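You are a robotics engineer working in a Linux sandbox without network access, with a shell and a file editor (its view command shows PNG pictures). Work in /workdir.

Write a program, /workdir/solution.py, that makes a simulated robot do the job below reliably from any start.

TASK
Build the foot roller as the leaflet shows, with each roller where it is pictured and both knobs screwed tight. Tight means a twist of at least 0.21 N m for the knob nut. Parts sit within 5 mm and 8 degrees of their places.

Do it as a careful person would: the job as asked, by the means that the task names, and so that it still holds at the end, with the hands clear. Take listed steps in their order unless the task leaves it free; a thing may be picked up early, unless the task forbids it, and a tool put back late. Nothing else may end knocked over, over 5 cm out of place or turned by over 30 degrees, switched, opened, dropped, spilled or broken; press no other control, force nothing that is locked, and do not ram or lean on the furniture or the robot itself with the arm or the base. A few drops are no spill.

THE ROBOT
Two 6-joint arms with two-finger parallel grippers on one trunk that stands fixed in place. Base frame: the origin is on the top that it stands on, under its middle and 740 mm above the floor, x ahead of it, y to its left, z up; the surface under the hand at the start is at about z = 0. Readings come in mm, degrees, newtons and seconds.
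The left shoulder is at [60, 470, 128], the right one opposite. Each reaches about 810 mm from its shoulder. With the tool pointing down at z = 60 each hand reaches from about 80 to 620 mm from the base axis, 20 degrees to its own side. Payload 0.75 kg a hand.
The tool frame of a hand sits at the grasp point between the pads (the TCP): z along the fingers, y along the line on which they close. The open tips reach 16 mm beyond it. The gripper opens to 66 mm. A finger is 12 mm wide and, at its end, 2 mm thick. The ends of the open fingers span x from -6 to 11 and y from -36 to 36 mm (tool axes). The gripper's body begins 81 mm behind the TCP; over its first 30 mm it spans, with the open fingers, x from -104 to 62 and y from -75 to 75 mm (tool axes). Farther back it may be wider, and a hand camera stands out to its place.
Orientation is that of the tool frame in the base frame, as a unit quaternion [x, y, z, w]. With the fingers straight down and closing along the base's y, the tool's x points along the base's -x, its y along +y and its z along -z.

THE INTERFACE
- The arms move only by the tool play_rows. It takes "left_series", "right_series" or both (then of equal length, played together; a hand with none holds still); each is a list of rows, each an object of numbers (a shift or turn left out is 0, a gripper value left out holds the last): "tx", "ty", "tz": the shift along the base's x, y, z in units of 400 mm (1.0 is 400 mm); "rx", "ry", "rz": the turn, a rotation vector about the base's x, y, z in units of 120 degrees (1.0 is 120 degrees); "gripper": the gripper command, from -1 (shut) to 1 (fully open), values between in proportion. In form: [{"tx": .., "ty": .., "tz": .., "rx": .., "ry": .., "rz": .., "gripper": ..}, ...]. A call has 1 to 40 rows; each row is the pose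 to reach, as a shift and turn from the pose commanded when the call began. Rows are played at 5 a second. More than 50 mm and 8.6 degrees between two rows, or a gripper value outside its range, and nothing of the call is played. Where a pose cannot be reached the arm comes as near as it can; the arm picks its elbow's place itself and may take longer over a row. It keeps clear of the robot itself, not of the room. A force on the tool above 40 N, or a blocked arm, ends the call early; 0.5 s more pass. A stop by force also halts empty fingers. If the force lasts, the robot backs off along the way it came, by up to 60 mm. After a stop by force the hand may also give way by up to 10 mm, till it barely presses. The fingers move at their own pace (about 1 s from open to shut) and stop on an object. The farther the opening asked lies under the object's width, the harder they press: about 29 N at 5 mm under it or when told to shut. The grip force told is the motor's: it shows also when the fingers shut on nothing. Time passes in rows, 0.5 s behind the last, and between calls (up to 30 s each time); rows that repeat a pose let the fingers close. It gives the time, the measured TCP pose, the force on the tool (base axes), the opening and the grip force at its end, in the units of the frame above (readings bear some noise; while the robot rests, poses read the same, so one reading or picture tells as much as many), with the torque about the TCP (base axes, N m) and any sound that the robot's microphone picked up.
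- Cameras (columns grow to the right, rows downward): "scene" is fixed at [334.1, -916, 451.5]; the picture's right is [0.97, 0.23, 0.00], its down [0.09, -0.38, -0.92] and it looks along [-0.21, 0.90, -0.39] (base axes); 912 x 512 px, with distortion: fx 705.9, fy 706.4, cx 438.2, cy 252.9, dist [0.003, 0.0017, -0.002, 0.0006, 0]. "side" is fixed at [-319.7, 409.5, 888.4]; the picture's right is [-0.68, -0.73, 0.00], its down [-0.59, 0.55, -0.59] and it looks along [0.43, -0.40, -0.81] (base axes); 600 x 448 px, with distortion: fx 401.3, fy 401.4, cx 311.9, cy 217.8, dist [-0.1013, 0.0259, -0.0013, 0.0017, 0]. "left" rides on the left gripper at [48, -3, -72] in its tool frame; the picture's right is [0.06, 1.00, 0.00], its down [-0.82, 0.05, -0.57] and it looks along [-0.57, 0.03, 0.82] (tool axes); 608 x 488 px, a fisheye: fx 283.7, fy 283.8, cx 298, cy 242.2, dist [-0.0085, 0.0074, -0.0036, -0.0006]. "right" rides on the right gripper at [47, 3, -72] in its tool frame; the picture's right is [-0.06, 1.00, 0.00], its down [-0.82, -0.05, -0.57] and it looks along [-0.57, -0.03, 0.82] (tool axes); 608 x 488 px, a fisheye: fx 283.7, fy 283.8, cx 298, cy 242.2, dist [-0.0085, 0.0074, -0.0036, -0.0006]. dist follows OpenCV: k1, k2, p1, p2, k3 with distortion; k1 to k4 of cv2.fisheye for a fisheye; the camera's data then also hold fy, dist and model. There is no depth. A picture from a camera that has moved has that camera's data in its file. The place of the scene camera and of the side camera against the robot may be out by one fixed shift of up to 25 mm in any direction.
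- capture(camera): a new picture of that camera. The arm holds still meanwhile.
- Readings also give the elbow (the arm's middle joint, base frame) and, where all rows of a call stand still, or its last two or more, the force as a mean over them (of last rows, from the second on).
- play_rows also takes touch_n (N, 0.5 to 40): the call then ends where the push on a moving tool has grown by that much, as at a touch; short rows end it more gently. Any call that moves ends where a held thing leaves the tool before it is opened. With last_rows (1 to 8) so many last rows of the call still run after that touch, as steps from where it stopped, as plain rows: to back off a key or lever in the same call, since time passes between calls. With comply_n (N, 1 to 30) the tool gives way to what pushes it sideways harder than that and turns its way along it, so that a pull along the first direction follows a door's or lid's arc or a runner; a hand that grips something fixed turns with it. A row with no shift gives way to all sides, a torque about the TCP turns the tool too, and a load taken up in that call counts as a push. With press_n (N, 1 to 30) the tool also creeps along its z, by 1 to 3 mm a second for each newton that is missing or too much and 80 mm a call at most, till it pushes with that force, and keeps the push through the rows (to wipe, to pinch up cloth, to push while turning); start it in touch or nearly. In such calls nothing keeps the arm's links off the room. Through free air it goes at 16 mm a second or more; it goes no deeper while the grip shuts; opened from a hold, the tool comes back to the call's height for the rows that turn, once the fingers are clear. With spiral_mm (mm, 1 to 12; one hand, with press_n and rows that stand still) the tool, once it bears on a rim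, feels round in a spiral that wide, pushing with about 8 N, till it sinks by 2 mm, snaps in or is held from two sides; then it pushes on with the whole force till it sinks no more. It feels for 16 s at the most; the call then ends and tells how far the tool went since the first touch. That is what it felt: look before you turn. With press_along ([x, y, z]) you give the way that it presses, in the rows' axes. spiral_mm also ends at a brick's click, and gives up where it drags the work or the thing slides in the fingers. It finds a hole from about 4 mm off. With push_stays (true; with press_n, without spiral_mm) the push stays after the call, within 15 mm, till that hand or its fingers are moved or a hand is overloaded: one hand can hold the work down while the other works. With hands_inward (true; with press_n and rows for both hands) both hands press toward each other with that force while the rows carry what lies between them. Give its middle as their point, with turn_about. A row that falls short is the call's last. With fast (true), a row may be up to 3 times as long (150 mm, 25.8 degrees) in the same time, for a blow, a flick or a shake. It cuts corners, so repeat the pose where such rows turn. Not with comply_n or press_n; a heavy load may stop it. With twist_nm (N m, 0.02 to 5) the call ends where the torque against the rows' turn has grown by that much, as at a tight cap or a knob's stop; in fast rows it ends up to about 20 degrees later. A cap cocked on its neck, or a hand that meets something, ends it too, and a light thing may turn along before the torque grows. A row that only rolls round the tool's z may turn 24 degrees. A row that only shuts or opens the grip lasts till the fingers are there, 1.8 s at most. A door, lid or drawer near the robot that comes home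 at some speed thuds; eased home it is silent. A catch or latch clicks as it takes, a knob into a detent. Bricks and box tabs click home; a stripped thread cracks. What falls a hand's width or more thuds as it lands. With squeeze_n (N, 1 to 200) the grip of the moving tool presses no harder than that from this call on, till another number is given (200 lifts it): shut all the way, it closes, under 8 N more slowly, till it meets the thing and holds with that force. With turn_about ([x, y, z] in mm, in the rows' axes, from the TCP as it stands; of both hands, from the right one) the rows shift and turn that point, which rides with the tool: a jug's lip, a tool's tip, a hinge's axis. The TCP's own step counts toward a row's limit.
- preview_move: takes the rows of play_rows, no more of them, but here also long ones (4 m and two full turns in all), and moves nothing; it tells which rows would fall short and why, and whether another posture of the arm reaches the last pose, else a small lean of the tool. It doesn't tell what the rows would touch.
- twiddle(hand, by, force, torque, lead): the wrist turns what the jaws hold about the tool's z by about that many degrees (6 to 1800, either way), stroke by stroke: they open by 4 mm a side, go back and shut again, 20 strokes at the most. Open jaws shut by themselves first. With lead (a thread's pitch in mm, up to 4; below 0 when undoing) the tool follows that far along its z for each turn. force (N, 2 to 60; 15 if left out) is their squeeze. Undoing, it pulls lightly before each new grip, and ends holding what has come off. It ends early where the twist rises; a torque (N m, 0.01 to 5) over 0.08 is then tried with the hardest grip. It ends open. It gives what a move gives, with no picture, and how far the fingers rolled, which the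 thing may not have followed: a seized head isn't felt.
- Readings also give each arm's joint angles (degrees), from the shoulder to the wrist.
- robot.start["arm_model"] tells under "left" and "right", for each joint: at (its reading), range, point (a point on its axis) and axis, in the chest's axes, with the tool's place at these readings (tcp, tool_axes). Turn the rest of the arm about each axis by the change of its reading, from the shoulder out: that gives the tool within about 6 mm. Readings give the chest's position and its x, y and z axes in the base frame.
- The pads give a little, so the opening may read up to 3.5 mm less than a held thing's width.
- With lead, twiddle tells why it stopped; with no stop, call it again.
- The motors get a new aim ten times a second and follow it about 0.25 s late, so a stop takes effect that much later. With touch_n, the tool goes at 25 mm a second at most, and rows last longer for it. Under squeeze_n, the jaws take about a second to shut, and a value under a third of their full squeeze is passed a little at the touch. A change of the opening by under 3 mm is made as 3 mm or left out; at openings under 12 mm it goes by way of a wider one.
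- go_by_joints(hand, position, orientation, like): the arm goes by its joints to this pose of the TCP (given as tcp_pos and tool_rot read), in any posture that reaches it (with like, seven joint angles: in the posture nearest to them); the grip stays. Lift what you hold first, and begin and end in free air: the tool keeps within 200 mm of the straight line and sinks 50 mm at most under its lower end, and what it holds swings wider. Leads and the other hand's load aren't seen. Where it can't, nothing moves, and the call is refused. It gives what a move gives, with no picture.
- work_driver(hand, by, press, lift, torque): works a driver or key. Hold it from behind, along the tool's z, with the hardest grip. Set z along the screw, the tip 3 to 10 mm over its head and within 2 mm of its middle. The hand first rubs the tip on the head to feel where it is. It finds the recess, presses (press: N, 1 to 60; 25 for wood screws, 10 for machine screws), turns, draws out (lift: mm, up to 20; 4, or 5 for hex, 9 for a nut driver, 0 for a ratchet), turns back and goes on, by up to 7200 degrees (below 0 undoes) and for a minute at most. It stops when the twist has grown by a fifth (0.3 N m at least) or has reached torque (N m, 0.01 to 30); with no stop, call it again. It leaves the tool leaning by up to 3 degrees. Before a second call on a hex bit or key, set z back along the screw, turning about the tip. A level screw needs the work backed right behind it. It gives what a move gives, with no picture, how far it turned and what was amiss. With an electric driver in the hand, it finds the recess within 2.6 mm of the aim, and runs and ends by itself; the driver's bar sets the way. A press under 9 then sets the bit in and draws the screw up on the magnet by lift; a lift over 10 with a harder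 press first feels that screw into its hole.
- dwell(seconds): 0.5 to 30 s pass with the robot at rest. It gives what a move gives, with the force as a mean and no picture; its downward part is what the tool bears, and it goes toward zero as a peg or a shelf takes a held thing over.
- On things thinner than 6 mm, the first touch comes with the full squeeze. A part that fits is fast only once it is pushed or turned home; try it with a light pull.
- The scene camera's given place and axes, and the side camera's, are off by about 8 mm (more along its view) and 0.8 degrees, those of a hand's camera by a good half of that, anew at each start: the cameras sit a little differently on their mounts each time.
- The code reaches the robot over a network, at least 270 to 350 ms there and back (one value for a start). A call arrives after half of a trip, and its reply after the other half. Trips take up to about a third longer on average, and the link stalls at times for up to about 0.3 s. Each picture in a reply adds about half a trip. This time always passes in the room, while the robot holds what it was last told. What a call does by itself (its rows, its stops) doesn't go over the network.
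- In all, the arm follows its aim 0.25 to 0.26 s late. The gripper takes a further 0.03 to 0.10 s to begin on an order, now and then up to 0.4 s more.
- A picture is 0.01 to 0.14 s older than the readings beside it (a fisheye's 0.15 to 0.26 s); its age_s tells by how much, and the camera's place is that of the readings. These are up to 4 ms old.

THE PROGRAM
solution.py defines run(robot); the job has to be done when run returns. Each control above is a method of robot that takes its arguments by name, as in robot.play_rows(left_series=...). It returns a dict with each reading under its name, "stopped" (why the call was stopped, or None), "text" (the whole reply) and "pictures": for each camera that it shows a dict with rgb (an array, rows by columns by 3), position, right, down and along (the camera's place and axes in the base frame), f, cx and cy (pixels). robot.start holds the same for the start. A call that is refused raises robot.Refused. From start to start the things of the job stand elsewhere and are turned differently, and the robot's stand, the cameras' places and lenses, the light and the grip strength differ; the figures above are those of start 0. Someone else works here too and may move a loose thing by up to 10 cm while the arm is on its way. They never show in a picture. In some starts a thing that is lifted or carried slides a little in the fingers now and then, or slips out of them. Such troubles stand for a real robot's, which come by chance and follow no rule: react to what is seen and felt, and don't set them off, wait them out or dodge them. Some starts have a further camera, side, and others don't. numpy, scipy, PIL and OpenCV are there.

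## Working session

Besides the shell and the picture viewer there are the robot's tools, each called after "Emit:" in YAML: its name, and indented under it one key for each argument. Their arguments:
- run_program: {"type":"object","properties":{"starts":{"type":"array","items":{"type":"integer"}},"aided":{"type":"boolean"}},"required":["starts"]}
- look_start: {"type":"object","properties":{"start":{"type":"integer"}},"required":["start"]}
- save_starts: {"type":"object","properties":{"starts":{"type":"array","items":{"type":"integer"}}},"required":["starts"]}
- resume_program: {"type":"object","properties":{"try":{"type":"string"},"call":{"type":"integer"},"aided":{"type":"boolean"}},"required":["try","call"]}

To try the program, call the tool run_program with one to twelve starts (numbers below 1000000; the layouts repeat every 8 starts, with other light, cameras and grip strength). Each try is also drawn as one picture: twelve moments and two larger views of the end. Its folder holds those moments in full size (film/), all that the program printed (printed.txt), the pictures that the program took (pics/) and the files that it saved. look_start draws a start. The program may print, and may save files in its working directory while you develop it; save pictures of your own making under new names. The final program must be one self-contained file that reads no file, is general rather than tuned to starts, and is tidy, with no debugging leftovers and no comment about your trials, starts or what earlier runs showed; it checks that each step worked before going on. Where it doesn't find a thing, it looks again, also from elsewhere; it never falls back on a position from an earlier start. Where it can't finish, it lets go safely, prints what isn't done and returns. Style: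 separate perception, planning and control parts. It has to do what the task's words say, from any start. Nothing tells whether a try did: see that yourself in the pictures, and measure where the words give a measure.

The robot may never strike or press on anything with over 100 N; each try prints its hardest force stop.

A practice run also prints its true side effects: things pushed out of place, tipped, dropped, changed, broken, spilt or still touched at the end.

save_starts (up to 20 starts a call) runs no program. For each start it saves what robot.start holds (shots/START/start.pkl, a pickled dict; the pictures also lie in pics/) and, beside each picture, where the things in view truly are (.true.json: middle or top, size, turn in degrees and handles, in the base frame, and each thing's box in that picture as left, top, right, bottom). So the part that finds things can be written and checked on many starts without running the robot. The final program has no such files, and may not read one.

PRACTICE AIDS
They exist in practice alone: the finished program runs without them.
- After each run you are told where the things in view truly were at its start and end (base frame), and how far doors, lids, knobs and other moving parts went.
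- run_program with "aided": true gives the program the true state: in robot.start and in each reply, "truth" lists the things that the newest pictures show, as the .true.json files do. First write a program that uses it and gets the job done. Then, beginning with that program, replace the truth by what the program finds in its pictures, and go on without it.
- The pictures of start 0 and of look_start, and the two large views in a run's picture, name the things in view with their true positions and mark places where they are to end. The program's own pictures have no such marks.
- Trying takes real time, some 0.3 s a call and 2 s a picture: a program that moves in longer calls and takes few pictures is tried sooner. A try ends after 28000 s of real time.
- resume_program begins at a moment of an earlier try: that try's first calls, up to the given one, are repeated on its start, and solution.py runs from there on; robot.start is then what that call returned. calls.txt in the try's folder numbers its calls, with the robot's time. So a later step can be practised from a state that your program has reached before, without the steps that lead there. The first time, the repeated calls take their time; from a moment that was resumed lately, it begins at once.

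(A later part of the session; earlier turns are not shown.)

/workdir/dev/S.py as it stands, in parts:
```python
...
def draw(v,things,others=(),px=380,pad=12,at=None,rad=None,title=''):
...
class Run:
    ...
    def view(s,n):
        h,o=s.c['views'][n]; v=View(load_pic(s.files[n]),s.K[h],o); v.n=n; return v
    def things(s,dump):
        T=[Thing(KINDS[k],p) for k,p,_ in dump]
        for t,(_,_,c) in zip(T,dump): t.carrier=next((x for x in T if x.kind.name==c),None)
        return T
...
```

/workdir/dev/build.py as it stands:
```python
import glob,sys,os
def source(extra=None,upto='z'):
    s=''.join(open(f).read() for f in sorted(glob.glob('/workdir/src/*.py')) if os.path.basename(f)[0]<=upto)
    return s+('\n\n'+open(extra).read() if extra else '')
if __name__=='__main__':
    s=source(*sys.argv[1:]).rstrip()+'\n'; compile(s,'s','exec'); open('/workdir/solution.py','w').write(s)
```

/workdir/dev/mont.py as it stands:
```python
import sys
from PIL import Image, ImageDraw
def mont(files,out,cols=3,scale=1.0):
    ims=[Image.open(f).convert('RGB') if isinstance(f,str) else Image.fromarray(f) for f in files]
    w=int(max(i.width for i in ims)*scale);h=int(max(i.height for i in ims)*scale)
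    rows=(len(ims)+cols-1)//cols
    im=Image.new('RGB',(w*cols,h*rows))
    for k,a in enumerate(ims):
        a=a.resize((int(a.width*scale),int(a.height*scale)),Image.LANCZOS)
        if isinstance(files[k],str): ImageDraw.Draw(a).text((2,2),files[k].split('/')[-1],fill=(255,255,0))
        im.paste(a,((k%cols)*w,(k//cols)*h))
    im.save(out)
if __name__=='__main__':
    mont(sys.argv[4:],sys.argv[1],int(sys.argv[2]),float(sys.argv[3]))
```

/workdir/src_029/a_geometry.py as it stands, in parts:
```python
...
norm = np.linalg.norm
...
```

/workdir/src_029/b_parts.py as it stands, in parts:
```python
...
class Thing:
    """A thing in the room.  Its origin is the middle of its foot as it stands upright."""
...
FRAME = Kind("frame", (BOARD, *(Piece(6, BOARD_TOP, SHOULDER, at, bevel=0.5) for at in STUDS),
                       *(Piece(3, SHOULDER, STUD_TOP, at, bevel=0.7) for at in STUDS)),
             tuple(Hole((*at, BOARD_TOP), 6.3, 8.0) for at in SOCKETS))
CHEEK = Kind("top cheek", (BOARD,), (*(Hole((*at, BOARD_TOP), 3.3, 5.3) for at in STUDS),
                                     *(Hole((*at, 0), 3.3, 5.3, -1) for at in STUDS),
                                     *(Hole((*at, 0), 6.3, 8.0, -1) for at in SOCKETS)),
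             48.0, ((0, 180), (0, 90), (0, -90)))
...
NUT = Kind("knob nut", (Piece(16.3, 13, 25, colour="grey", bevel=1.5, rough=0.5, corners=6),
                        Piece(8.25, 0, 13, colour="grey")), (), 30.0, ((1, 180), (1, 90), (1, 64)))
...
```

```bash
cd /workdir/dev; grep "track frame\|settle" ../runs/030_start166/out.txt | awk '{n=substr($1,2)+0} n>=594 && n<=662' | cut -c1-130; cat > t166.py <<'E'
from S import *
R=Run('030_start166')
ims=[]
for f in R.fits:
    if f['n'] in (616,622,627,631,637,647) and f['kind']=='knob nut':
        sc=R.things(f['scene']); t=Thing(NUT,f['pose']); sc=[x for x in sc if not (x.kind is NUT and norm(x.foot-t.foot)<30)]
        v=R.view(f['views'][0][0]); fr=[x for x in sc if x.kind in (FRAME,CHEEK)]
        ims.append(draw(v,[t]+fr,sc+[t],px=480,at=t.foot+(0,0,5),rad=125,title=f"{f['n']} {f['tag']} {f['support']:.2f}"))
mont(ims[:6],'/tmp/a.png',3)
E
python3 t166.py
```

```text
#610 1275s    settle True 1 [ 0.0 -0.1  0.1] [ 0.2 -0.4  0.1] F [-0.5 -0.9  1.2]
#616 1286s    track frame ok 0.69/117 [187.7  71.6   1.1 -91.1   0.0] d [ 1.6 -0.0  0.0] 
#621 1295s    settle True 3 [-0.5  0.4 -1.6] [ 0.3  0.0 -0.2] F [ 0.6 -0.3 -1.4]
#627 1304s    track frame ok 0.69/115 [187.8  71.7   1.1 -91.2   0.0] d [0.1 0.1 0.0] 
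#630 1310s    settle True 1 [ 0.6 -0.1 -0.2] [-0.1  0.1 -0.4] F [ 1.0 -3.2 -0.4]
#633 1313s    settle True 1 [ 0.4 -0.4  1.9] [ 0.0 -0.2 -0.0] F [-0.5  1.2  0.3]
#636 1317s    settle True 1 [0.1 0.1 1.7] [-0.2 -0.1  0.1] F [ 0.1  1.6 -0.3]
#642 1326s    track frame ok 0.72/99 [187.9  71.7   1.1 -91.3   0.0] d [ 0.1 -0.0  0.0] 
#646 1333s    settle True 2 [-0.1 -0.6  0.6] [ 0.1 -0.0  0.1] F [ 0.4 -2.3 -0.8]
#652 1342s    track frame ok 0.73/98 [187.8  72.1   1.1 -91.2   0.0] d [-0.1  0.4  0.0] 
#660 1354s    settle False 6 [1.3 0.5 0.2] [ 0.2 -0.2  0.5] F [-1.4  3.9 -0.2]
```

View /tmp/a.png

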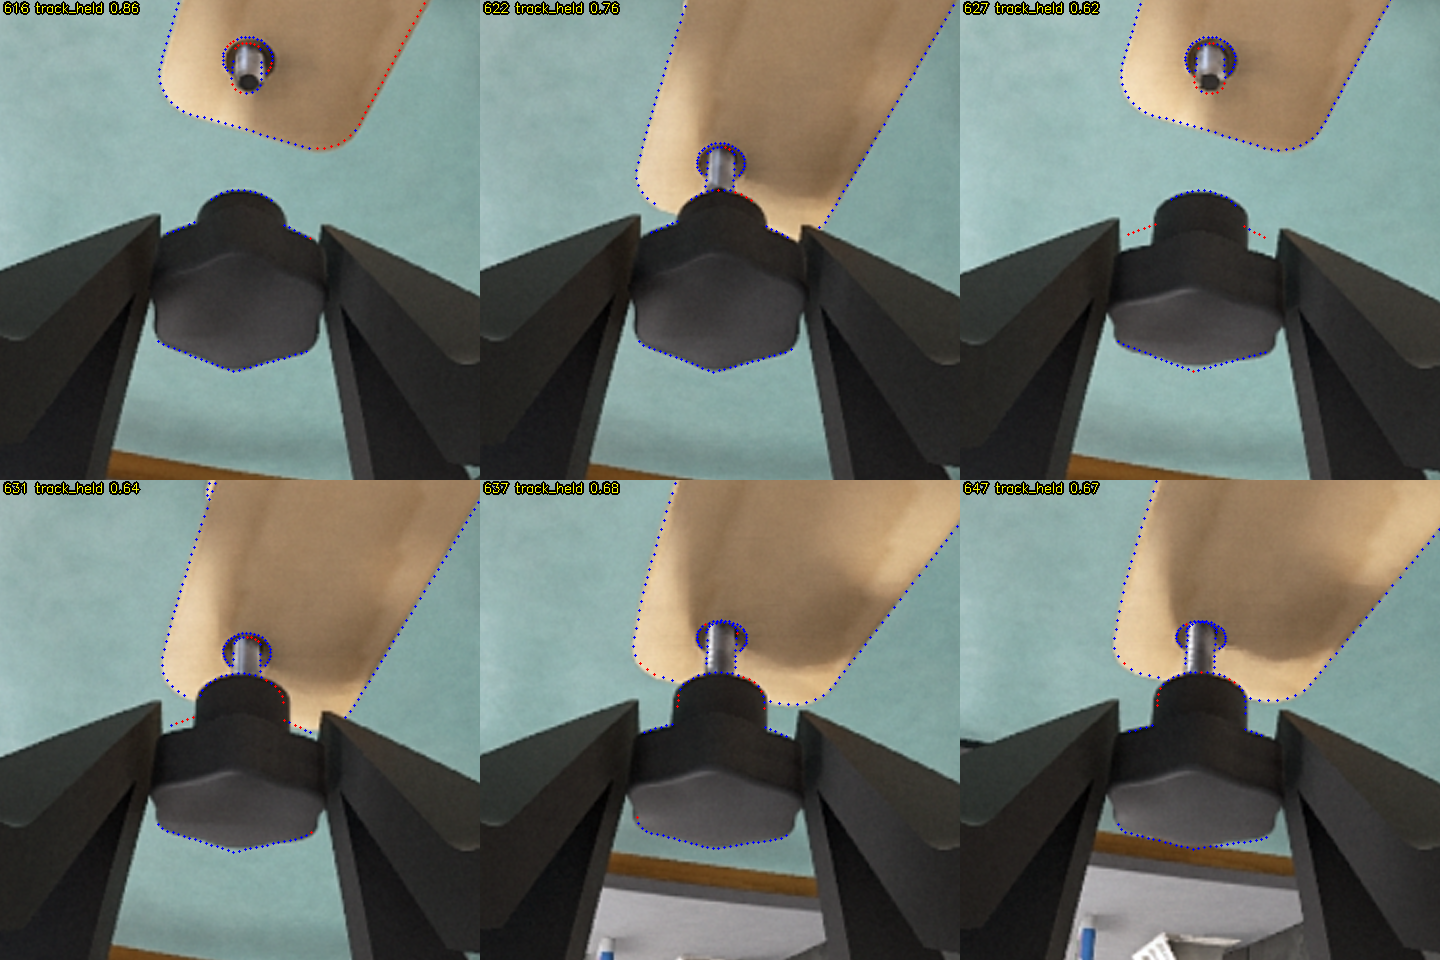

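```bash
cd /workdir; ls; ls dev src; wc -l src/*; cmp solution.py dev/solution_029.py && echo same
```

```text
dev
pics
runs
shots
solution.py
src
src_016
src_017
src_018
src_020
src_021
src_025
src_029
start0
dev:
S.py
build.py
cast.py
cast2.py
colours.py
e1.py
ed.py
ends.py
err0.pkl
err4.pkl
evalall.py
evalcheek.py
evalfind.py
evalframe.py
evalheld.py
evalleaf.py
evallean.py
evallean2.py
evallean3.py
evalmoved.py
evalnut.py
evalplan.py
evalrelay.py
evalseat.py
exp_guard.py
exp_head.py
fit0.py
fit1.py
fr0.py
fr1.py
fr2.py
guard.py
kin0.py
lib0.py
mont.py
plot.py
resume.py
scenes
sfm0.py
solution_021.py
solution_029.py
sum.sh
t136.py
t136b.py
t136c.py
t136d.py
t143.py
t166.py
t_cal.py
t_intr.py
unused.py
wrap.py
x_cheek.py
x_lean.py
x_nut1.py
x_nut2.py
x_rel.py

src:
a_geometry.py
b_parts.py
c_camera.py
d_calib.py
e_fit.py
f_find.py
g_scene.py
h_plan.py
i_choose.py
m_arm.py
p_job.py
   207 src/a_geometry.py
   176 src/b_parts.py
   100 src/c_camera.py
   129 src/d_calib.py
   219 src/e_fit.py
   134 src/f_find.py
   187 src/g_scene.py
   145 src/h_plan.py
   324 src/i_choose.py
   202 src/m_arm.py
   554 src/p_job.py
  2377 total
same
```

```bash
cd /workdir/src; cat g_scene.py
```

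```text
# ======================================================================================
# Perception: keeping track of the things
# ======================================================================================


class Scene:
    """What is known of the things on the table, on the frame and in the hand."""

    def __init__(self):
        self.things = []
        self.laid_out = []  # where the kit stood at first: there is table between these spots
        self.mishaps = []   # tool poses at which a step has failed

    def all_of(self, kind):
        return [thing for thing in self.things if thing.kind is kind]

    def beside(self, thing):
        return [other for other in self.things if other is not thing]

    def unused(self, kind):
        return [thing for thing in self.all_of(kind) if thing.carrier is not self.frame]

    def crowding(self, parts):
        """The small loose things that stand close to any of these parts."""
        return [thing for thing in self.things if thing.kind in (*ROLLERS, NUT) and not thing.carrier
                and thing not in parts and any(norm(thing.middle - part.middle) < 100 for part in parts)]

    @property
    def frame(self):
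        return self.all_of(FRAME)[0]

    @property
    def missing(self):
        return Counter(KIT) - Counter(thing.kind for thing in self.things)

    def move(self, thing, pose):
        change = pose @ inv(thing.pose)
        for other in self.things:
            if thing in (other, other.carrier):
                other.pose = change @ other.pose

    def take_stock(self, views):
        """Find what is missing; after the first time, also what has fallen over."""
        overhead, first = Overhead(views), not self.things
        if first:
            self.things += overhead.find({LEAFLET: 1}, self.things)
        self.things += overhead.find(self.missing & Counter([FRAME]), self.things)
        self.things += overhead.find(self.missing - Counter({FRAME: 1, AXLE: 3}), self.things, not first)
        for rack, at in itertools.product(self.all_of(RACK), RACK_SOCKETS):
            if self.missing[AXLE]:
                self.find_on(rack, AXLE, (*at, SOCKET_FLOOR), views)
        self.things += overhead.find(self.missing & Counter({AXLE: 3}), self.things, not first)
        for shelf in [thing for thing in self.things if thing.kind in (*STANDS, CHEEK) and not first]:
            small = Counter({kind: self.missing[kind] for kind in (*ROLLERS, NUT)})
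            self.things += Overhead(views, shelf).find(+small, self.things, True)
        if first:
            self.laid_out = [thing.foot[:2] for thing in self.things if thing.kind in KIT]

    def find_on(self, stand, kind, foot, views):
        """Take note of a part at this place on the frame or the rack, if a new one is seen there."""
        thing = Thing(kind, stand.pose @ shift(*foot), stand)
        if any(norm(other.foot - thing.foot) < 15 for other in self.all_of(kind)):
            return None
        if not self.track_seated(thing, best_views(views, thing.top, 5), 0.44 if kind is AXLE else 0.34):
            return None
        self.things.append(thing)
        return thing

    def review(self, views):
        """Strike off the loose things whose places are seen to be empty, and find what is missing."""
        for thing in list(self.things):
            near = [v for v in best_views(views, thing.middle, 5) if norm(v.eye - thing.foot) < 1.6 * v.eye[2]]
            if thing.carrier or thing.kind not in KIT or not near:
                continue
            if thing.kind in STANDS:
                result = self.fit_whole(thing, near, (2, 2, 0.5, 0, 0, 1))
                if result.count > 80 and result.support < WELL_SEEN - 0.04:
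                    self.relocate(thing, views)
            elif colour_share(thing, near, self.things) < 0.45 and not self.track(thing, near):
                self.things.remove(thing)
        if self.missing:
            self.take_stock(views)

    def fit_whole(self, stand, views, spread, start=None):
        """Fit a stand together with what it carries, beginning at its known pose or at another."""
        pieces, others = list(stand.kind.pieces), []
        for thing in self.beside(stand):
            if thing.carrier is stand and thing.kind is not NUT:
                x, y, z = apply(inv(stand.pose), thing.top) - (0, 0, thing.kind.height)
                pieces += [replace(piece, centre=(x, y), low=piece.low + z, high=piece.high + z,
                                   rough=piece.rough + 0.4) for piece in thing.kind.pieces]
            else:
                others.append(thing)
        whole = Thing(replace(stand.kind, pieces=tuple(pieces)), stand.pose if start is None else start)
        return fit(whole, views, spread, others)

    def fit_stand(self, stand, views):
        covered = any(other.carrier is stand and other.kind in ROLLERS for other in self.things)
        spread = (2.5, 2.5, 0.0 if covered else 0.5, 0, 0, 1.5)
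        return fit_board(lambda pose: self.fit_whole(stand, views, spread, pose), stand.pose, 52, 5)

    def track(self, thing, views):
        """Measure a thing on the table anew, near its known place; False if it is not seen there."""
        if thing.kind in STANDS:
            result = self.fit_stand(thing, views)
            seen = result.count >= 20 and result.support > WELL_SEEN - 0.04 * (result.count > 150)
        else:
            def attempt(pose):
                return fit_loose(replace(thing, pose=pose), views, self.beside(thing), 2.5, 0.5, 2.5)

            result = fit_board(attempt, thing.pose, 104, 3) if thing.kind is CHEEK else attempt(thing.pose)
            seen = self._borne_out(thing, result, views, WELL_SEEN - 0.06 * (thing.kind is NUT and not thing.upright))
        if seen:
            self.move(thing, result.pose)
        return seen

    def _borne_out(self, thing, result, views, support):
        share = colour_share(replace(thing, pose=result.pose), views, self.beside(thing))
        return result.count >= 15 and result.support > support and (result.evidence > 20 or not share < 0.2)

    def relocate(self, stand, views):
        """Find the frame or the rack again after it was moved, with all that it carries."""
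        known = [thing for thing in self.things if stand not in (thing, thing.carrier)]
        start, best = stand.pose, Fit(stand.pose, WELL_SEEN)
        guesses = Overhead(views).guesses(stand.kind, resting(stand.kind), 6, known, (stand.foot, 160))
        for pose in [start] + [raised(guess, start[2, 3]) for guess in guesses]:
            self.move(stand, pose if pose[:3, 0] @ start[:3, 0] > 0 else pose @ turn(2, 180))
            near = best_views(views, stand.foot, 6) or views
            for play in (8, 4):
                self.move(stand, self.fit_whole(stand, near, (play, play, 0, 0, 0, play / 2)).pose)
            result = self.fit_stand(stand, near)
            if result.count > 80 and result.support > best.support:
                best = result
        self.move(stand, best.pose)
        return best.count > 0

    def track_seated(self, thing, views, support=0.34):
        """See whether a part sits on its stand; measure how an axle leans and how a nut stands."""
        others = self.beside(thing)
        if thing.kind is AXLE:
            pivot = thing.foot + thing.axis * 8
            upright = standing(*pivot[:2], heading(thing.pose[:3, 0]), pivot[2] - 8)
            propped = any(other.kind in ROLLERS and norm(other.foot - pivot) < 15 for other in others)
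            play = 2.2 if propped else 1.2
            result = fit(replace(thing, pose=upright), views, (0.2, 0.2, 0.2, play, play, 0), others, shift(*pivot))
        elif thing.kind is NUT:
            result = max((fit(replace(thing, pose=raised(thing.pose, -drop) @ turn(2, spin)), views,
                              (2, 2, 2, 0, 0, 8), others) for spin in (0, 20, -20) for drop in (0, 5)),
                         key=lambda rival: rival.evidence)
        elif thing.kind is CHEEK:
            result = max((fit(replace(thing, pose=raised(thing.pose, lift)), views, (2, 2, 2, 0, 1.5, 1), others,
                              thing.pose) for lift in (0, 9)), key=lambda rival: rival.evidence)
            if result.pose[2, 3] > thing.foot[2] + 4:
                return False
        else:
            result = fit(thing, views, (0.8, 0.8, 0.8, 0, 0, 0.4), others)
        seen = self._borne_out(thing, result, views, support)
        if seen and thing.kind in (AXLE, NUT):
            thing.pose = result.pose
        return seen

    def track_held(self, thing, view):
        """Measure how a thing sits in the fingers; it may have slid down or swung between them."""
        pivot = standing(*view.tool[:2, 3], heading(view.tool[:3, 1]) - 90, view.tool[2, 3])
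        others = self.beside(thing)

        def attempt(pose, along=1.2):
            return fit(replace(thing, pose=pose), [view], (along, 0.7, 2.5, 0.7, 1.5, 0.7), others, pivot)

        best = attempt(thing.pose)
        slides = min(thing.crown - pivot[2, 3], 25) + np.arange(-min(thing.kind.height, 35), 15, 7)
        for swings in ((0,), (-10, 10), (-20, 20, -35, 35)):
            tries = [attempt(pivot @ turn(1, angle) @ shift(0, 0, -slide) @ inv(pivot) @ thing.pose)
                     for slide in slides for angle in swings]
            rival = attempt(max(tries + [best], key=lambda result: result.evidence).pose)
            if rival.evidence > best.evidence + 2:
                best = rival
            if best.support > 0.55:
                break
        if thing.kind is CHEEK:
            rival = fit_board(lambda pose: attempt(pose, 4), best.pose, 104, 2)
            best = rival if norm(difference(best.pose, rival.pose)) > 3 and rival.evidence > best.evidence + 1 else best
        if best.support > 0.42:
            thing.pose = best.pose
        return best.support > 0.42
```

```bash
cd /workdir/src; cat p_job.py
```

```text
# ======================================================================================
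# Control: handling the parts
# ======================================================================================

CLEAR_HEIGHT = 215.0


class Hands:
    """Looks for parts, picks them up and puts them down, with one arm on the move at a time."""

    def __init__(self, robot):
        self.kinematics = [make_kinematics(robot.start, hand) for hand in HANDS]
        self.arm, self.other = (Arm(robot, kinematics) for kinematics in self.kinematics)
        self.scene = Scene()

    def room(self, without=None):
        arm = self.arm
        things = [thing for thing in self.scene.things if thing not in (without, arm.load)]
        return Room(arm.kinematics, things, arm.opening, arm.load and arm.load.kind, arm.grip)

    def go(self, pose):
        room = self.room()
        goal = room.joints(pose)
        if goal is None:
            raise Trouble("a pose is out of reach")
        self.arm.travel(room.route(self.arm.q, goal))

    def rise(self, height, step=20.0):
        """Go straight up, as far as reach allows."""
        arm, room = self.arm, self.room()
        for way in np.arange(height, 2, -8):
            q = arm.kinematics.joints(raised(arm.pose, way))
            if q is not None and room.span(q) < LONGEST_SPAN + 5 and np.all((JOINT_LOW < q) & (q < JOINT_HIGH - 2)):
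                arm.move(raised(arm.pose, way), step, lead=1)
                return

    def park(self):
        self.go(survey_pose(self.arm.kinematics, *AT_REST))

    def use(self, hand):
        """Change over to this hand; the other one gets out of the way unless it steadies the frame."""
        if self.arm.hand != hand:
            if not self.arm.steadying:
                self.park()
            self.arm, self.other = self.other, self.arm
            self.scene.things = self.scene.beside(self.arm.body) + [self.other.body]

    def withdraw(self):
        """Lift the hands clear of the work; one that carries nothing opens first."""
        for arm in [self.arm] + [self.other] * self.other.steadying:
            self.use(arm.hand)
            if arm.load is None and arm.squeezing:
                arm.relax()
                arm.set_opening(min(arm.opening + 18, FULL_OPENING))
            arm.steadying = False
            self.rise(min(CLEAR_HEIGHT - arm.pose[2, 3], 40), 8)
            self.rise(ABOVE_ALL - arm.load.heights.min() if arm.load else CLEAR_HEIGHT - arm.pose[2, 3])

    @contextmanager
    def trying(self, pose):
        """If what follows fails, planning will prefer other tool poses to this one."""
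        try:
            yield
        except Trouble:
            self.scene.mishaps.append(pose)
            raise

    def survey(self):
        """Picture the table from many sides, calibrate the arms from that and find the things."""
        arms, views = (self.arm, self.other), []
        calibration = Calibration({arm.hand: arm.kinematics for arm in arms})

        def visit(arm, *spot):
            arm.travel([arm.q, arm.kinematics.joints(survey_pose(arm.kinematics, *spot))])

        for arm in arms:
            arm.travel([arm.q, arm.q - (0, max(285 - arm.pose[2, 3], 5) / 7, 0, 0, 0, 0)])
            visit(arm, *AT_REST)
        for variation in ((0, 0, 0, 0, 0, 0), (-20, -8, 15, 25, 4, 0), (10, -15, 5, -25, 8, 0)):
            for arm in arms:
                tools, pictures = [], []
                for spot in SURVEY:
                    visit(arm, *np.add(spot, variation))
                    tools.append(stated_tool(arm.reply, arm.hand))
                    pictures.append(arm.picture())
                visit(arm, *AT_REST)
                if not any(variation):
                    arm.kinematics.fit_mount(tools, [stated_camera(picture) for picture in pictures])
                    arm.kinematics.camera_cast = colour_cast(pictures)
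                for picture in pictures:
                    views.append(View(picture, arm.kinematics, arm.opening))
                    calibration.add(views[-1])
            if calibration.solve():
                self.scene = Scene()
                self.scene.take_stock(views[-2 * len(SURVEY):])
                self.scene.things.append(self.other.body)
                if not self.scene.missing:
                    return
        if self.scene.missing[FRAME]:
            raise Trouble("the frame was not found")

    def search(self, near):
        """Look around a spot with the free hands, and on over the whole table while something is missing."""
        carrying = [arm.hand for arm in (self.arm, self.other) if arm.load]
        spots = [(kinematics.hand, number, survey_pose(kinematics, *spot)) for kinematics in self.kinematics
                 for number, spot in enumerate(SURVEY) if kinematics.hand not in carrying]
        spots.sort(key=lambda spot: norm(apply(spot[2], (-90, 0, 250)) - near * (1, 1, 0)))
        views = []
        for group in (spots[:5], spots[5:12], spots[12:]):
            for hand, _, pose in sorted(group, key=lambda spot: (spot[0] != self.arm.hand, spot[1])):
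                self.use(hand)
                if self.arm.opening < FULL_OPENING - 4:
                    self.arm.set_opening(FULL_OPENING)
                self.go(pose)
                views.append(self.arm.look())
            self.scene.review(views)
            if not self.scene.missing:
                break
        for hand in carrying:
            self.use(hand)

    def sight(self, thing, first):
        """Look at a thing that is to be gripped; it must still be about where it was."""
        scene, before, view = self.scene, thing.middle, self.arm.look()
        if first:
            scene.review([view])
        seen = thing in scene.things and scene.track(thing.carrier or thing, [view])
        if thing.carrier and thing.kind is not CHEEK:
            seen = scene.track_seated(thing, [view])
        if not seen:
            if not (thing.carrier and thing.kind is CHEEK):
                scene.things = scene.beside(thing)
            raise Trouble(f"the {thing.kind.name} is not where it was")
        if norm(thing.middle - before) > 10:
            raise Trouble(f"the {thing.kind.name} has been moved")

    def close_on(self, grasp):
        """Bring the fingers around a thing, looking at it on the way, and shut them."""
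        self.use(grasp.hand)
        arm, thing = self.arm, grasp.thing
        thing.pose = grasp.pose @ grasp.grip
        with self.trying(grasp.pose):
            arm.set_opening(grasp.opening)
            self.go(self.room(thing).highest(grasp.entry @ grasp.pose, max(200 - grasp.pose[2, 3], 80)))
            self.sight(thing, first=True)
            over = thing.crown + 30 - grasp.pose[2, 3] + NUT.height * (thing.kind is CHEEK)
            arm.move(grasp.entry @ raised(thing.pose @ inv(grasp.grip), over), rest=2)
            self.sight(thing, first=False)
            pose = thing.pose @ inv(grasp.grip)
            arm.settle(grasp.entry @ raised(pose, over), across=1.6, height=5, tilt=1.2, spin=1.5, tries=3)
            arm.move(grasp.entry @ raised(pose, 1.5), 9, lead=1)
            if grasp.entry[:3, 3].any():
                arm.move(pose, 4, lead=1)
            arm.settle(pose, across=1.1, height=1.8 if thing.upright else 1.0, tilt=1.2, spin=1.5, tries=4)
            miss = apply(inv(arm.pose), pose[:3, 3])
            if norm(miss) < 7 + 0.4 * norm(grasp.entry[:3, 3]):
                arm.set_opening(0)
            if not arm.squeezing or abs(arm.opening - thing.kind.width) > 4.5:
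                arm.set_opening(grasp.opening)
                raise Trouble(f"the {thing.kind.name} was not gripped")
        return shift(miss[0], 0, miss[2]) @ grasp.grip

    def pick(self, grasp):
        grip = self.close_on(grasp)
        arm, thing = self.arm, grasp.thing
        arm.load, arm.grip, thing.carrier = thing, grip, arm.body
        arm.move(grasp.entry @ raised(arm.pose, 32), 6, lead=1)
        self.rise((ABOVE_ALL if thing.upright else 70) - thing.heights.min())
        self.check_grip(arm.look())

    def check_grip(self, view):
        self.scene.track_held(self.arm.load, view)
        self.arm.grip = inv(view.tool) @ self.arm.load.pose

    def release(self, margin=10.0):
        """Let go of the held part and lift the fingers off it."""
        arm, thing = self.arm, self.arm.load
        arm.relax()
        arm.load = thing.carrier = None
        arm.set_opening(thing.kind.width + margin)
        self.rise(max(thing.crown + 22 - arm.pose[2, 3], 15), 8)

    def put_down(self, goal):
        """Set the held part on a free spot of the table."""
        arm, thing = self.arm, self.arm.load
        choice = choose_put_down(arm.kinematics, self.scene, thing, arm.grip, goal)
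        if choice.cost == np.inf:
            raise Trouble(f"there is no room to put the {thing.kind.name} down")
        spot = choice.pose @ inv(set_down_pose(thing.kind, arm.grip))
        self.scene.mishaps.append(choice.pose)
        self.go(raised(choice.pose, 45))
        self.check_grip(arm.look())
        pose = spot @ set_down_pose(thing.kind, arm.grip)
        arm.move(raised(pose, 9), 9)
        arm.settle(raised(pose, 7), across=4, height=3, tilt=0.5, tries=4)
        arm.move(raised(pose, -0.5), 1.5, lead=1, touching=True)
        self.release(18)
        thing.pose = shift(*(thing.core - Thing(thing.kind, pose @ arm.grip).core)[:2], 0) @ pose @ arm.grip

    def relay(self, parts, goal):
        """Set one of these parts down anew, handier for its goal; False if none can be taken."""
        grasp = choose_relay(self.kinematics, self.scene, parts, goal)
        if grasp.cost < np.inf:
            self.pick(grasp)
            self.put_down(goal)
        return grasp.cost < np.inf


# ======================================================================================
# Control: the assembly
# ======================================================================================

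ATTEMPTS = 8
NUDGES = ((0, 0), (0, 0), (0, 2.5), (0, -2.5), (2.5, 0), (-2.5, 0))
MOST_STROKES = 30
MOST_LEAN = 1.0  # up to this, the chamfers lead an axle into its hole in the cheek
FRAME_WEIGHT = 7.5  # N as read; no single part pulls the hand down as much
TIGHT = 0.44  # N m as read; less the joint's friction, that is well over the 0.21 that is asked for


class Builder(Hands):
    """Fills the leaflet's places one by one."""

    def __init__(self, robot):
        super().__init__(robot)
        self.places = leaflet_places()

    def axle_of(self, place):
        return next(p.part for p in self.places if p.kind is AXLE and p.foot[:2] == place.foot[:2])

    def level(self, part):
        """Height of a part's foot over the frame's."""
        return part.foot[2] - self.scene.frame.foot[2]

    def spot(self, place):
        return place.pose(self.scene.frame, 0)[:3, 3]

    def target(self, place, spin, height, nudge=(0, 0)):
        """The tool's pose that has the held part in line with its place, at this height.

        A roller meets its axle's top wherever that leans to; farther down it stands the axle upright.
        """
        pose = place.pose(self.scene.frame, height, spin)
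        if place.kind in ROLLERS and height > AXLE_TOP - 20:
            axle = self.axle_of(place)
            pose[:3, 3] = axle.foot + axle.axis * (height - SOCKET_FLOOR)
        return shift(*nudge, 0) @ pose @ inv(self.arm.grip)

    def measure_frame(self, view):
        """Measure the held part and the frame; True if the frame is about where it was."""
        frame, before = self.scene.frame, self.scene.frame.pose
        if self.arm.load:
            self.check_grip(view)
        seen = self.scene.track(frame, [view]) or self.scene.relocate(frame, [view])
        change = difference(before, frame.pose)
        if self.arm.load and self.arm.load.kind is CHEEK and norm(change) < 5:
            self.scene.move(frame, moved(before, change / 4))  # the cheek hides most of the frame
        return seen and norm(change) < 10

    def straighten(self, axle, grasp):
        """Take hold of a top roller where its leaning axle has it, and bring it over the socket."""
        arm, part = self.arm, grasp.thing
        offset = shift(*axle.axis[:2] * (part.middle[2] - axle.foot[2]), 0)
        grip = self.close_on(replace(grasp, pose=offset @ part.pose @ inv(grasp.grip)))
        part.pose = inv(offset) @ part.pose
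        goal = raised(part.pose, 3) @ inv(grip)
        arm.move(goal, 1.5, lead=1, touching=True)
        arm.settle(goal, grip[:3, 3], height=3, tilt=1.5, tries=3)
        arm.set_opening(grasp.opening)
        self.withdraw()

    def true_up(self, axle):
        """Look at a filled axle from above, and right it if it would miss its hole in the cheek."""
        scene, place = self.scene, [p for p in self.places if p.kind in ROLLERS and self.axle_of(p) is axle][-1]
        for _ in range(3):
            place.part.pose = place.pose(scene.frame, place.foot[2])
            grasp = choose_regrip(self.kinematics, scene, place.part)
            if grasp.cost == np.inf:
                return
            place.part.pose = grasp.pose @ grasp.grip
            self.use(grasp.hand)
            with self.trying(grasp.pose):
                self.go(raised(grasp.pose, 85))
            view = self.arm.look()
            if not (self.measure_frame(view) and scene.track_seated(axle, [view], 0.44)):
                scene.mishaps.append(grasp.pose)
            elif angle_between(axle.axis, UP) > MOST_LEAN:
                self.straighten(axle, grasp)
            else:
                return

    def study(self, place, grasp):
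        """Measure the frame with the hand that is to bring a part, while its camera has a free view."""
        self.use(grasp.hand)
        self.arm.set_opening(grasp.opening)
        pose = choose_delivery(self.arm.kinematics, self.scene, place, grasp.grip).pose
        with self.trying(pose):
            self.go(hover_pose(self.room(), pose, place.kind))
            if not self.measure_frame(self.arm.look()):
                raise Trouble("the frame is not where it was")

    def fetch(self, place):
        """Pick up a part for this place, first standing it up or passing it on if need be."""
        for _ in range(5):
            grasp = choose_fetch(self.kinematics, self.scene, place)
            if grasp.cost < np.inf:
                if place.kind is CHEEK:
                    self.study(place, grasp)
                self.pick(grasp)
                return
            parts, goal = self.scene.unused(place.kind), self.spot(place)
            if not (self.relay(parts, goal) or self.relay(self.scene.crowding(parts), goal)):
                break
        raise Trouble(f"no {place.kind.name} can be fetched")

    def approach(self, place):
        """Carry the held part to where the camera sees its place, and measure both."""
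        arm, scene = self.arm, self.scene
        for _ in range(3):
            if badly_held(place.kind, arm.grip):
                self.put_down(self.spot(place))
                raise Trouble(f"the {place.name} has shifted in the fingers")
            delivery = choose_delivery(arm.kinematics, scene, place, arm.grip, arm.load)
            if delivery.cost == np.inf:
                raise Trouble(f"the place of the {place.name} cannot be reached with this grip")
            room = self.room()
            hover = hover_pose(room, delivery.pose, place.kind)
            with self.trying(delivery.pose):
                if place.kind is AXLE and norm(difference(arm.pose, hover) * (1, 1, 0, 1, 1, 1)) > 15:
                    self.go(room.highest(hover, 115))
                    if not self.measure_frame(arm.look()):
                        continue
                    hover = hover_pose(room, self.target(place, delivery.spin, BOARD_TOP), AXLE)
                    arm.move(hover, 18, rest=2)
                else:
                    self.go(hover)
            view = arm.look()
            if not self.measure_frame(view):
                scene.mishaps.append(delivery.pose)
                continue
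            if place.kind in ROLLERS:
                scene.track_seated(self.axle_of(place), [view])
            if norm(difference(self.target(place, delivery.spin, HANDLING[place.kind].mouth), delivery.pose)) < 9:
                return delivery
        raise Trouble("the frame was not seen clearly")

    def line_up(self, place, spin, nudge):
        """Bring the held part just over the mouth of its place."""
        arm, height = self.arm, HANDLING[place.kind].mouth + 7
        if place.kind is not AXLE:
            arm.move(self.target(place, spin, max(self.level(arm.load) - 15, height + 5), nudge), 15)
        for _ in range(4):
            goal = self.target(place, spin, height, nudge)
            if norm(difference(arm.pose, goal)) > 4:
                arm.move(goal, 8)
            arm.settle(goal, arm.grip[:3, 3], height=2, spin=0.35 if place.kind is CHEEK else 3)
            if arm.pushing:
                self.rise(15, 6)
            self.check_grip(arm.look())
            miss = (self.target(place, spin, height, nudge) @ arm.grip)[:3, 3] - arm.load.foot
            if norm(miss[:2]) < 1.3 and abs(miss[2]) < 4:
                return

    def highest_hole(self, holes):
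        """Measure the held cheek for the level of the highest of these holes in its underside."""
        self.check_grip(self.arm.look())
        return apply(inv(self.scene.frame.pose) @ self.arm.load.pose, [(*at, 0) for at in holes])[:, 2].max()

    def enter(self, place, spin, depth, nudge):
        """Lower the held part so far past the mouth; True if it went in."""
        arm, mouth = self.arm, HANDLING[place.kind].mouth
        if place.kind is CHEEK:
            arm.move(self.target(place, spin, mouth + 2, nudge), 3, lead=1, touching=True)
            arm.wiggle(self.target(place, spin, mouth - 9, nudge))
        arm.move(self.target(place, spin, mouth - depth, nudge), 3, lead=1, touching=True)
        if place.kind is not CHEEK:
            return self.level(arm.load) < mouth - 0.45 * depth
        # Pushed on with only one stud in its hole, the cheek would wedge.
        return self.highest_hole(STUDS) < mouth - 3

    def back_out(self, place):
        """Lift the held part off its place; if the frame comes along, set it down again."""
        arm = self.arm
        arm.relax()
        low = arm.pose
        self.rise(HANDLING[place.kind].mouth + 25 - self.level(arm.load), 6)
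        if arm.force[2] < -FRAME_WEIGHT:
            arm.move(low, 3, touching=True)
            self.scene.things.remove(arm.load)
            self.release()
            raise Trouble(f"the {place.name} is wedged")

    def work_home(self, place, nudge):
        """Work the cheek down over the axles; if one stays in its way, put it aside again."""
        height = self.highest_hole(SOCKETS)
        for _ in range(2):
            if height > SHOULDER + 4:
                self.arm.wiggle(self.target(place, 0, SHOULDER - 2, nudge))
                height = self.highest_hole(SOCKETS)
        if height > AXLE_TOP - 3:
            self.back_out(place)
            self.put_down(self.spot(place))
            raise Trouble(f"the {place.name} does not go down over the axles")

    def insert(self, place):
        """Bring the held part down into or onto its place; it is still held afterward."""
        arm, mouth = self.arm, HANDLING[place.kind].mouth
        for _ in NUDGES:
            delivery, nudge = self.approach(place), NUDGES[place.misses % len(NUDGES)]
            self.line_up(place, delivery.spin, nudge)
            depth = min(mouth - delivery.height + 0.5, 13)
            if self.enter(place, delivery.spin, depth, nudge):
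                goal = self.target(place, delivery.spin, delivery.height, nudge)
                if self.level(arm.load) > delivery.height + 1.5:
                    arm.move(goal, 6, touching=True)
                if place.kind is CHEEK:
                    self.work_home(place, nudge)
                    return
                self.check_grip(arm.look())
                if self.level(arm.load) < mouth - 0.5 * depth and angle_between(arm.load.axis, UP) < 5:
                    if place.kind in ROLLERS:
                        arm.settle(goal, arm.grip[:3, 3], across=1.0, height=3, tilt=1.5, tries=2)
                    if place.kind is NUT:
                        arm.touch_down()
                    return
            place.misses += 1
            self.back_out(place)
        self.scene.mishaps.append(delivery.pose)
        raise Trouble(f"the {place.name} does not go into place")

    def inspect(self, place):
        """Look whether a part sits at this place: from where the hand is, then from either side."""
        scene = self.scene
        for pose in itertools.chain([None], side_views(self.room(), scene.frame, place)):
            if pose is not None:
                self.go(pose)
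            view = self.arm.look()
            place.part = scene.find_on(scene.frame, place.kind, place.foot, [view])
            self.measure_frame(view)
            if place.part:
                return

    def bring(self, place):
        """Fetch a part, set it at its place and see that it sits there."""
        if self.arm.load is None:
            for nut in hemmed_in(self.kinematics, self.scene, self.places) if place.kind is not NUT else ():
                self.relay([nut], nut.foot)
            for axle in self.scene.all_of(AXLE) if place.kind is CHEEK else ():
                self.true_up(axle)
            self.fetch(place)
        self.insert(place)
        self.scene.things.remove(self.arm.load)
        self.release(18 if place.kind is NUT else 10)
        self.rise(CLEAR_HEIGHT - 10 - self.arm.pose[2, 3])
        self.inspect(place)
        if place.part is None:
            raise Trouble(f"the {place.name} is not seen at its place")

    def tighten(self, place):
        """Screw a nut down with one hand while the other keeps the frame from turning."""
        nut = place.part
        steady, grasp = choose_tightening(self.kinematics, self.scene, place)
        if grasp.cost == np.inf:
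            raise Trouble(f"the {place.name} cannot be reached for turning")
        nut.pose = grasp.pose @ grasp.grip
        self.close_on(steady)
        self.arm.steadying = True
        self.close_on(replace(grasp, pose=nut.pose @ inv(grasp.grip)))
        with self.trying(grasp.pose):
            self.turn_home(nut.pose @ inv(grasp.grip), grasp.opening)
        self.arm.relax()
        self.arm.set_opening(grasp.opening)
        self.rise(25, 8)
        seen = self.scene.track_seated(nut, [self.arm.look()])
        self.withdraw()
        if not seen or self.level(nut) > CHEEK_TOP + 3.5:
            raise Trouble(f"the {place.name} is not seen to sit on the cheek")

    def turn_home(self, start, opening):
        """Turn the gripped nut stroke by stroke, and by small steps once it bears, till it is tight."""
        arm, home = self.arm, self.arm.q[5]
        lowest = self.scene.frame.foot[2] + CHEEK_TOP + HANDLING[NUT].hold + 1
        for stroke in range(MOST_STROKES):
            if stroke % 6 == 0 and start[2, 3] > lowest + 2:
                arm.move(raised(arm.pose, -1.0), 1, lead=1, touching=True)
            arm.roll(home + STROKE, 15, twist_nm=0.12)
            while arm.q[5] < home + STROKE - 6 and arm.twist < TIGHT:
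                arm.roll(max(arm.aim[5], arm.q[5]) + 4, 2)
            if abs(arm.opening - NUT.width) > 4.5:
                raise Trouble("the knob nut is no longer between the fingers")
            if arm.twist >= TIGHT:
                return
            arm.set_opening(opening)
            arm.roll(home, 22)
            goal = raised(start, max(-stroke / 3, lowest - start[2, 3]))
            arm.settle(goal, across=1.8, height=2.5, tilt=1.5, tries=2)
            arm.set_opening(0)
        raise Trouble("the knob nut does not come tight")

    def recover(self, place, attempt):
        """Get clear, and look how things stand before the next attempt."""
        near = self.arm.pose[:3, 3]
        for arm in (self.arm, self.other):
            self.scene.things = [t for t in self.scene.things if t.carrier is not arm.body or t is arm.load]
        if place.part not in self.scene.things:
            place.part = None
        self.withdraw()
        if not place.part and self.scene.missing[place.kind] and norm((near - self.spot(place))[:2]) < 50:
            self.inspect(place)
        self.search(near)
        if self.arm.load and attempt % 2 == 0:
            self.put_down(self.spot(place))

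    def complete(self, place):
        for attempt in range(ATTEMPTS):
            try:
                if attempt:
                    self.recover(place, attempt)
                if place.part is None:
                    self.bring(place)
                if place.kind is NUT:
                    self.tighten(place)
                place.done = True
                return
            except Trouble as trouble:
                print(f"{place.name}: {trouble}")

    def build(self):
        self.survey()
        for place in self.places:
            self.complete(place)
            if not place.done and place.kind is not NUT:
                return

    def finish(self):
        """Put down what is still held and take the hands away."""
        for arm in (self.arm, self.other):
            if arm is self.arm or arm.load:
                self.use(arm.hand)
                self.withdraw()
                if self.arm.load:
                    self.put_down(self.arm.pose[:3, 3])
        self.park()


def run(robot):
    builder = Builder(robot)
    for step in (builder.build, builder.finish):
        try:
            step()
        except Trouble as trouble:
            print(f"Stopped: {trouble}")
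    undone = [place.name for place in builder.places if not place.done]
    print("Not done: " + ", ".join(undone) if undone else "The foot roller is built and both knobs are tight.")
```

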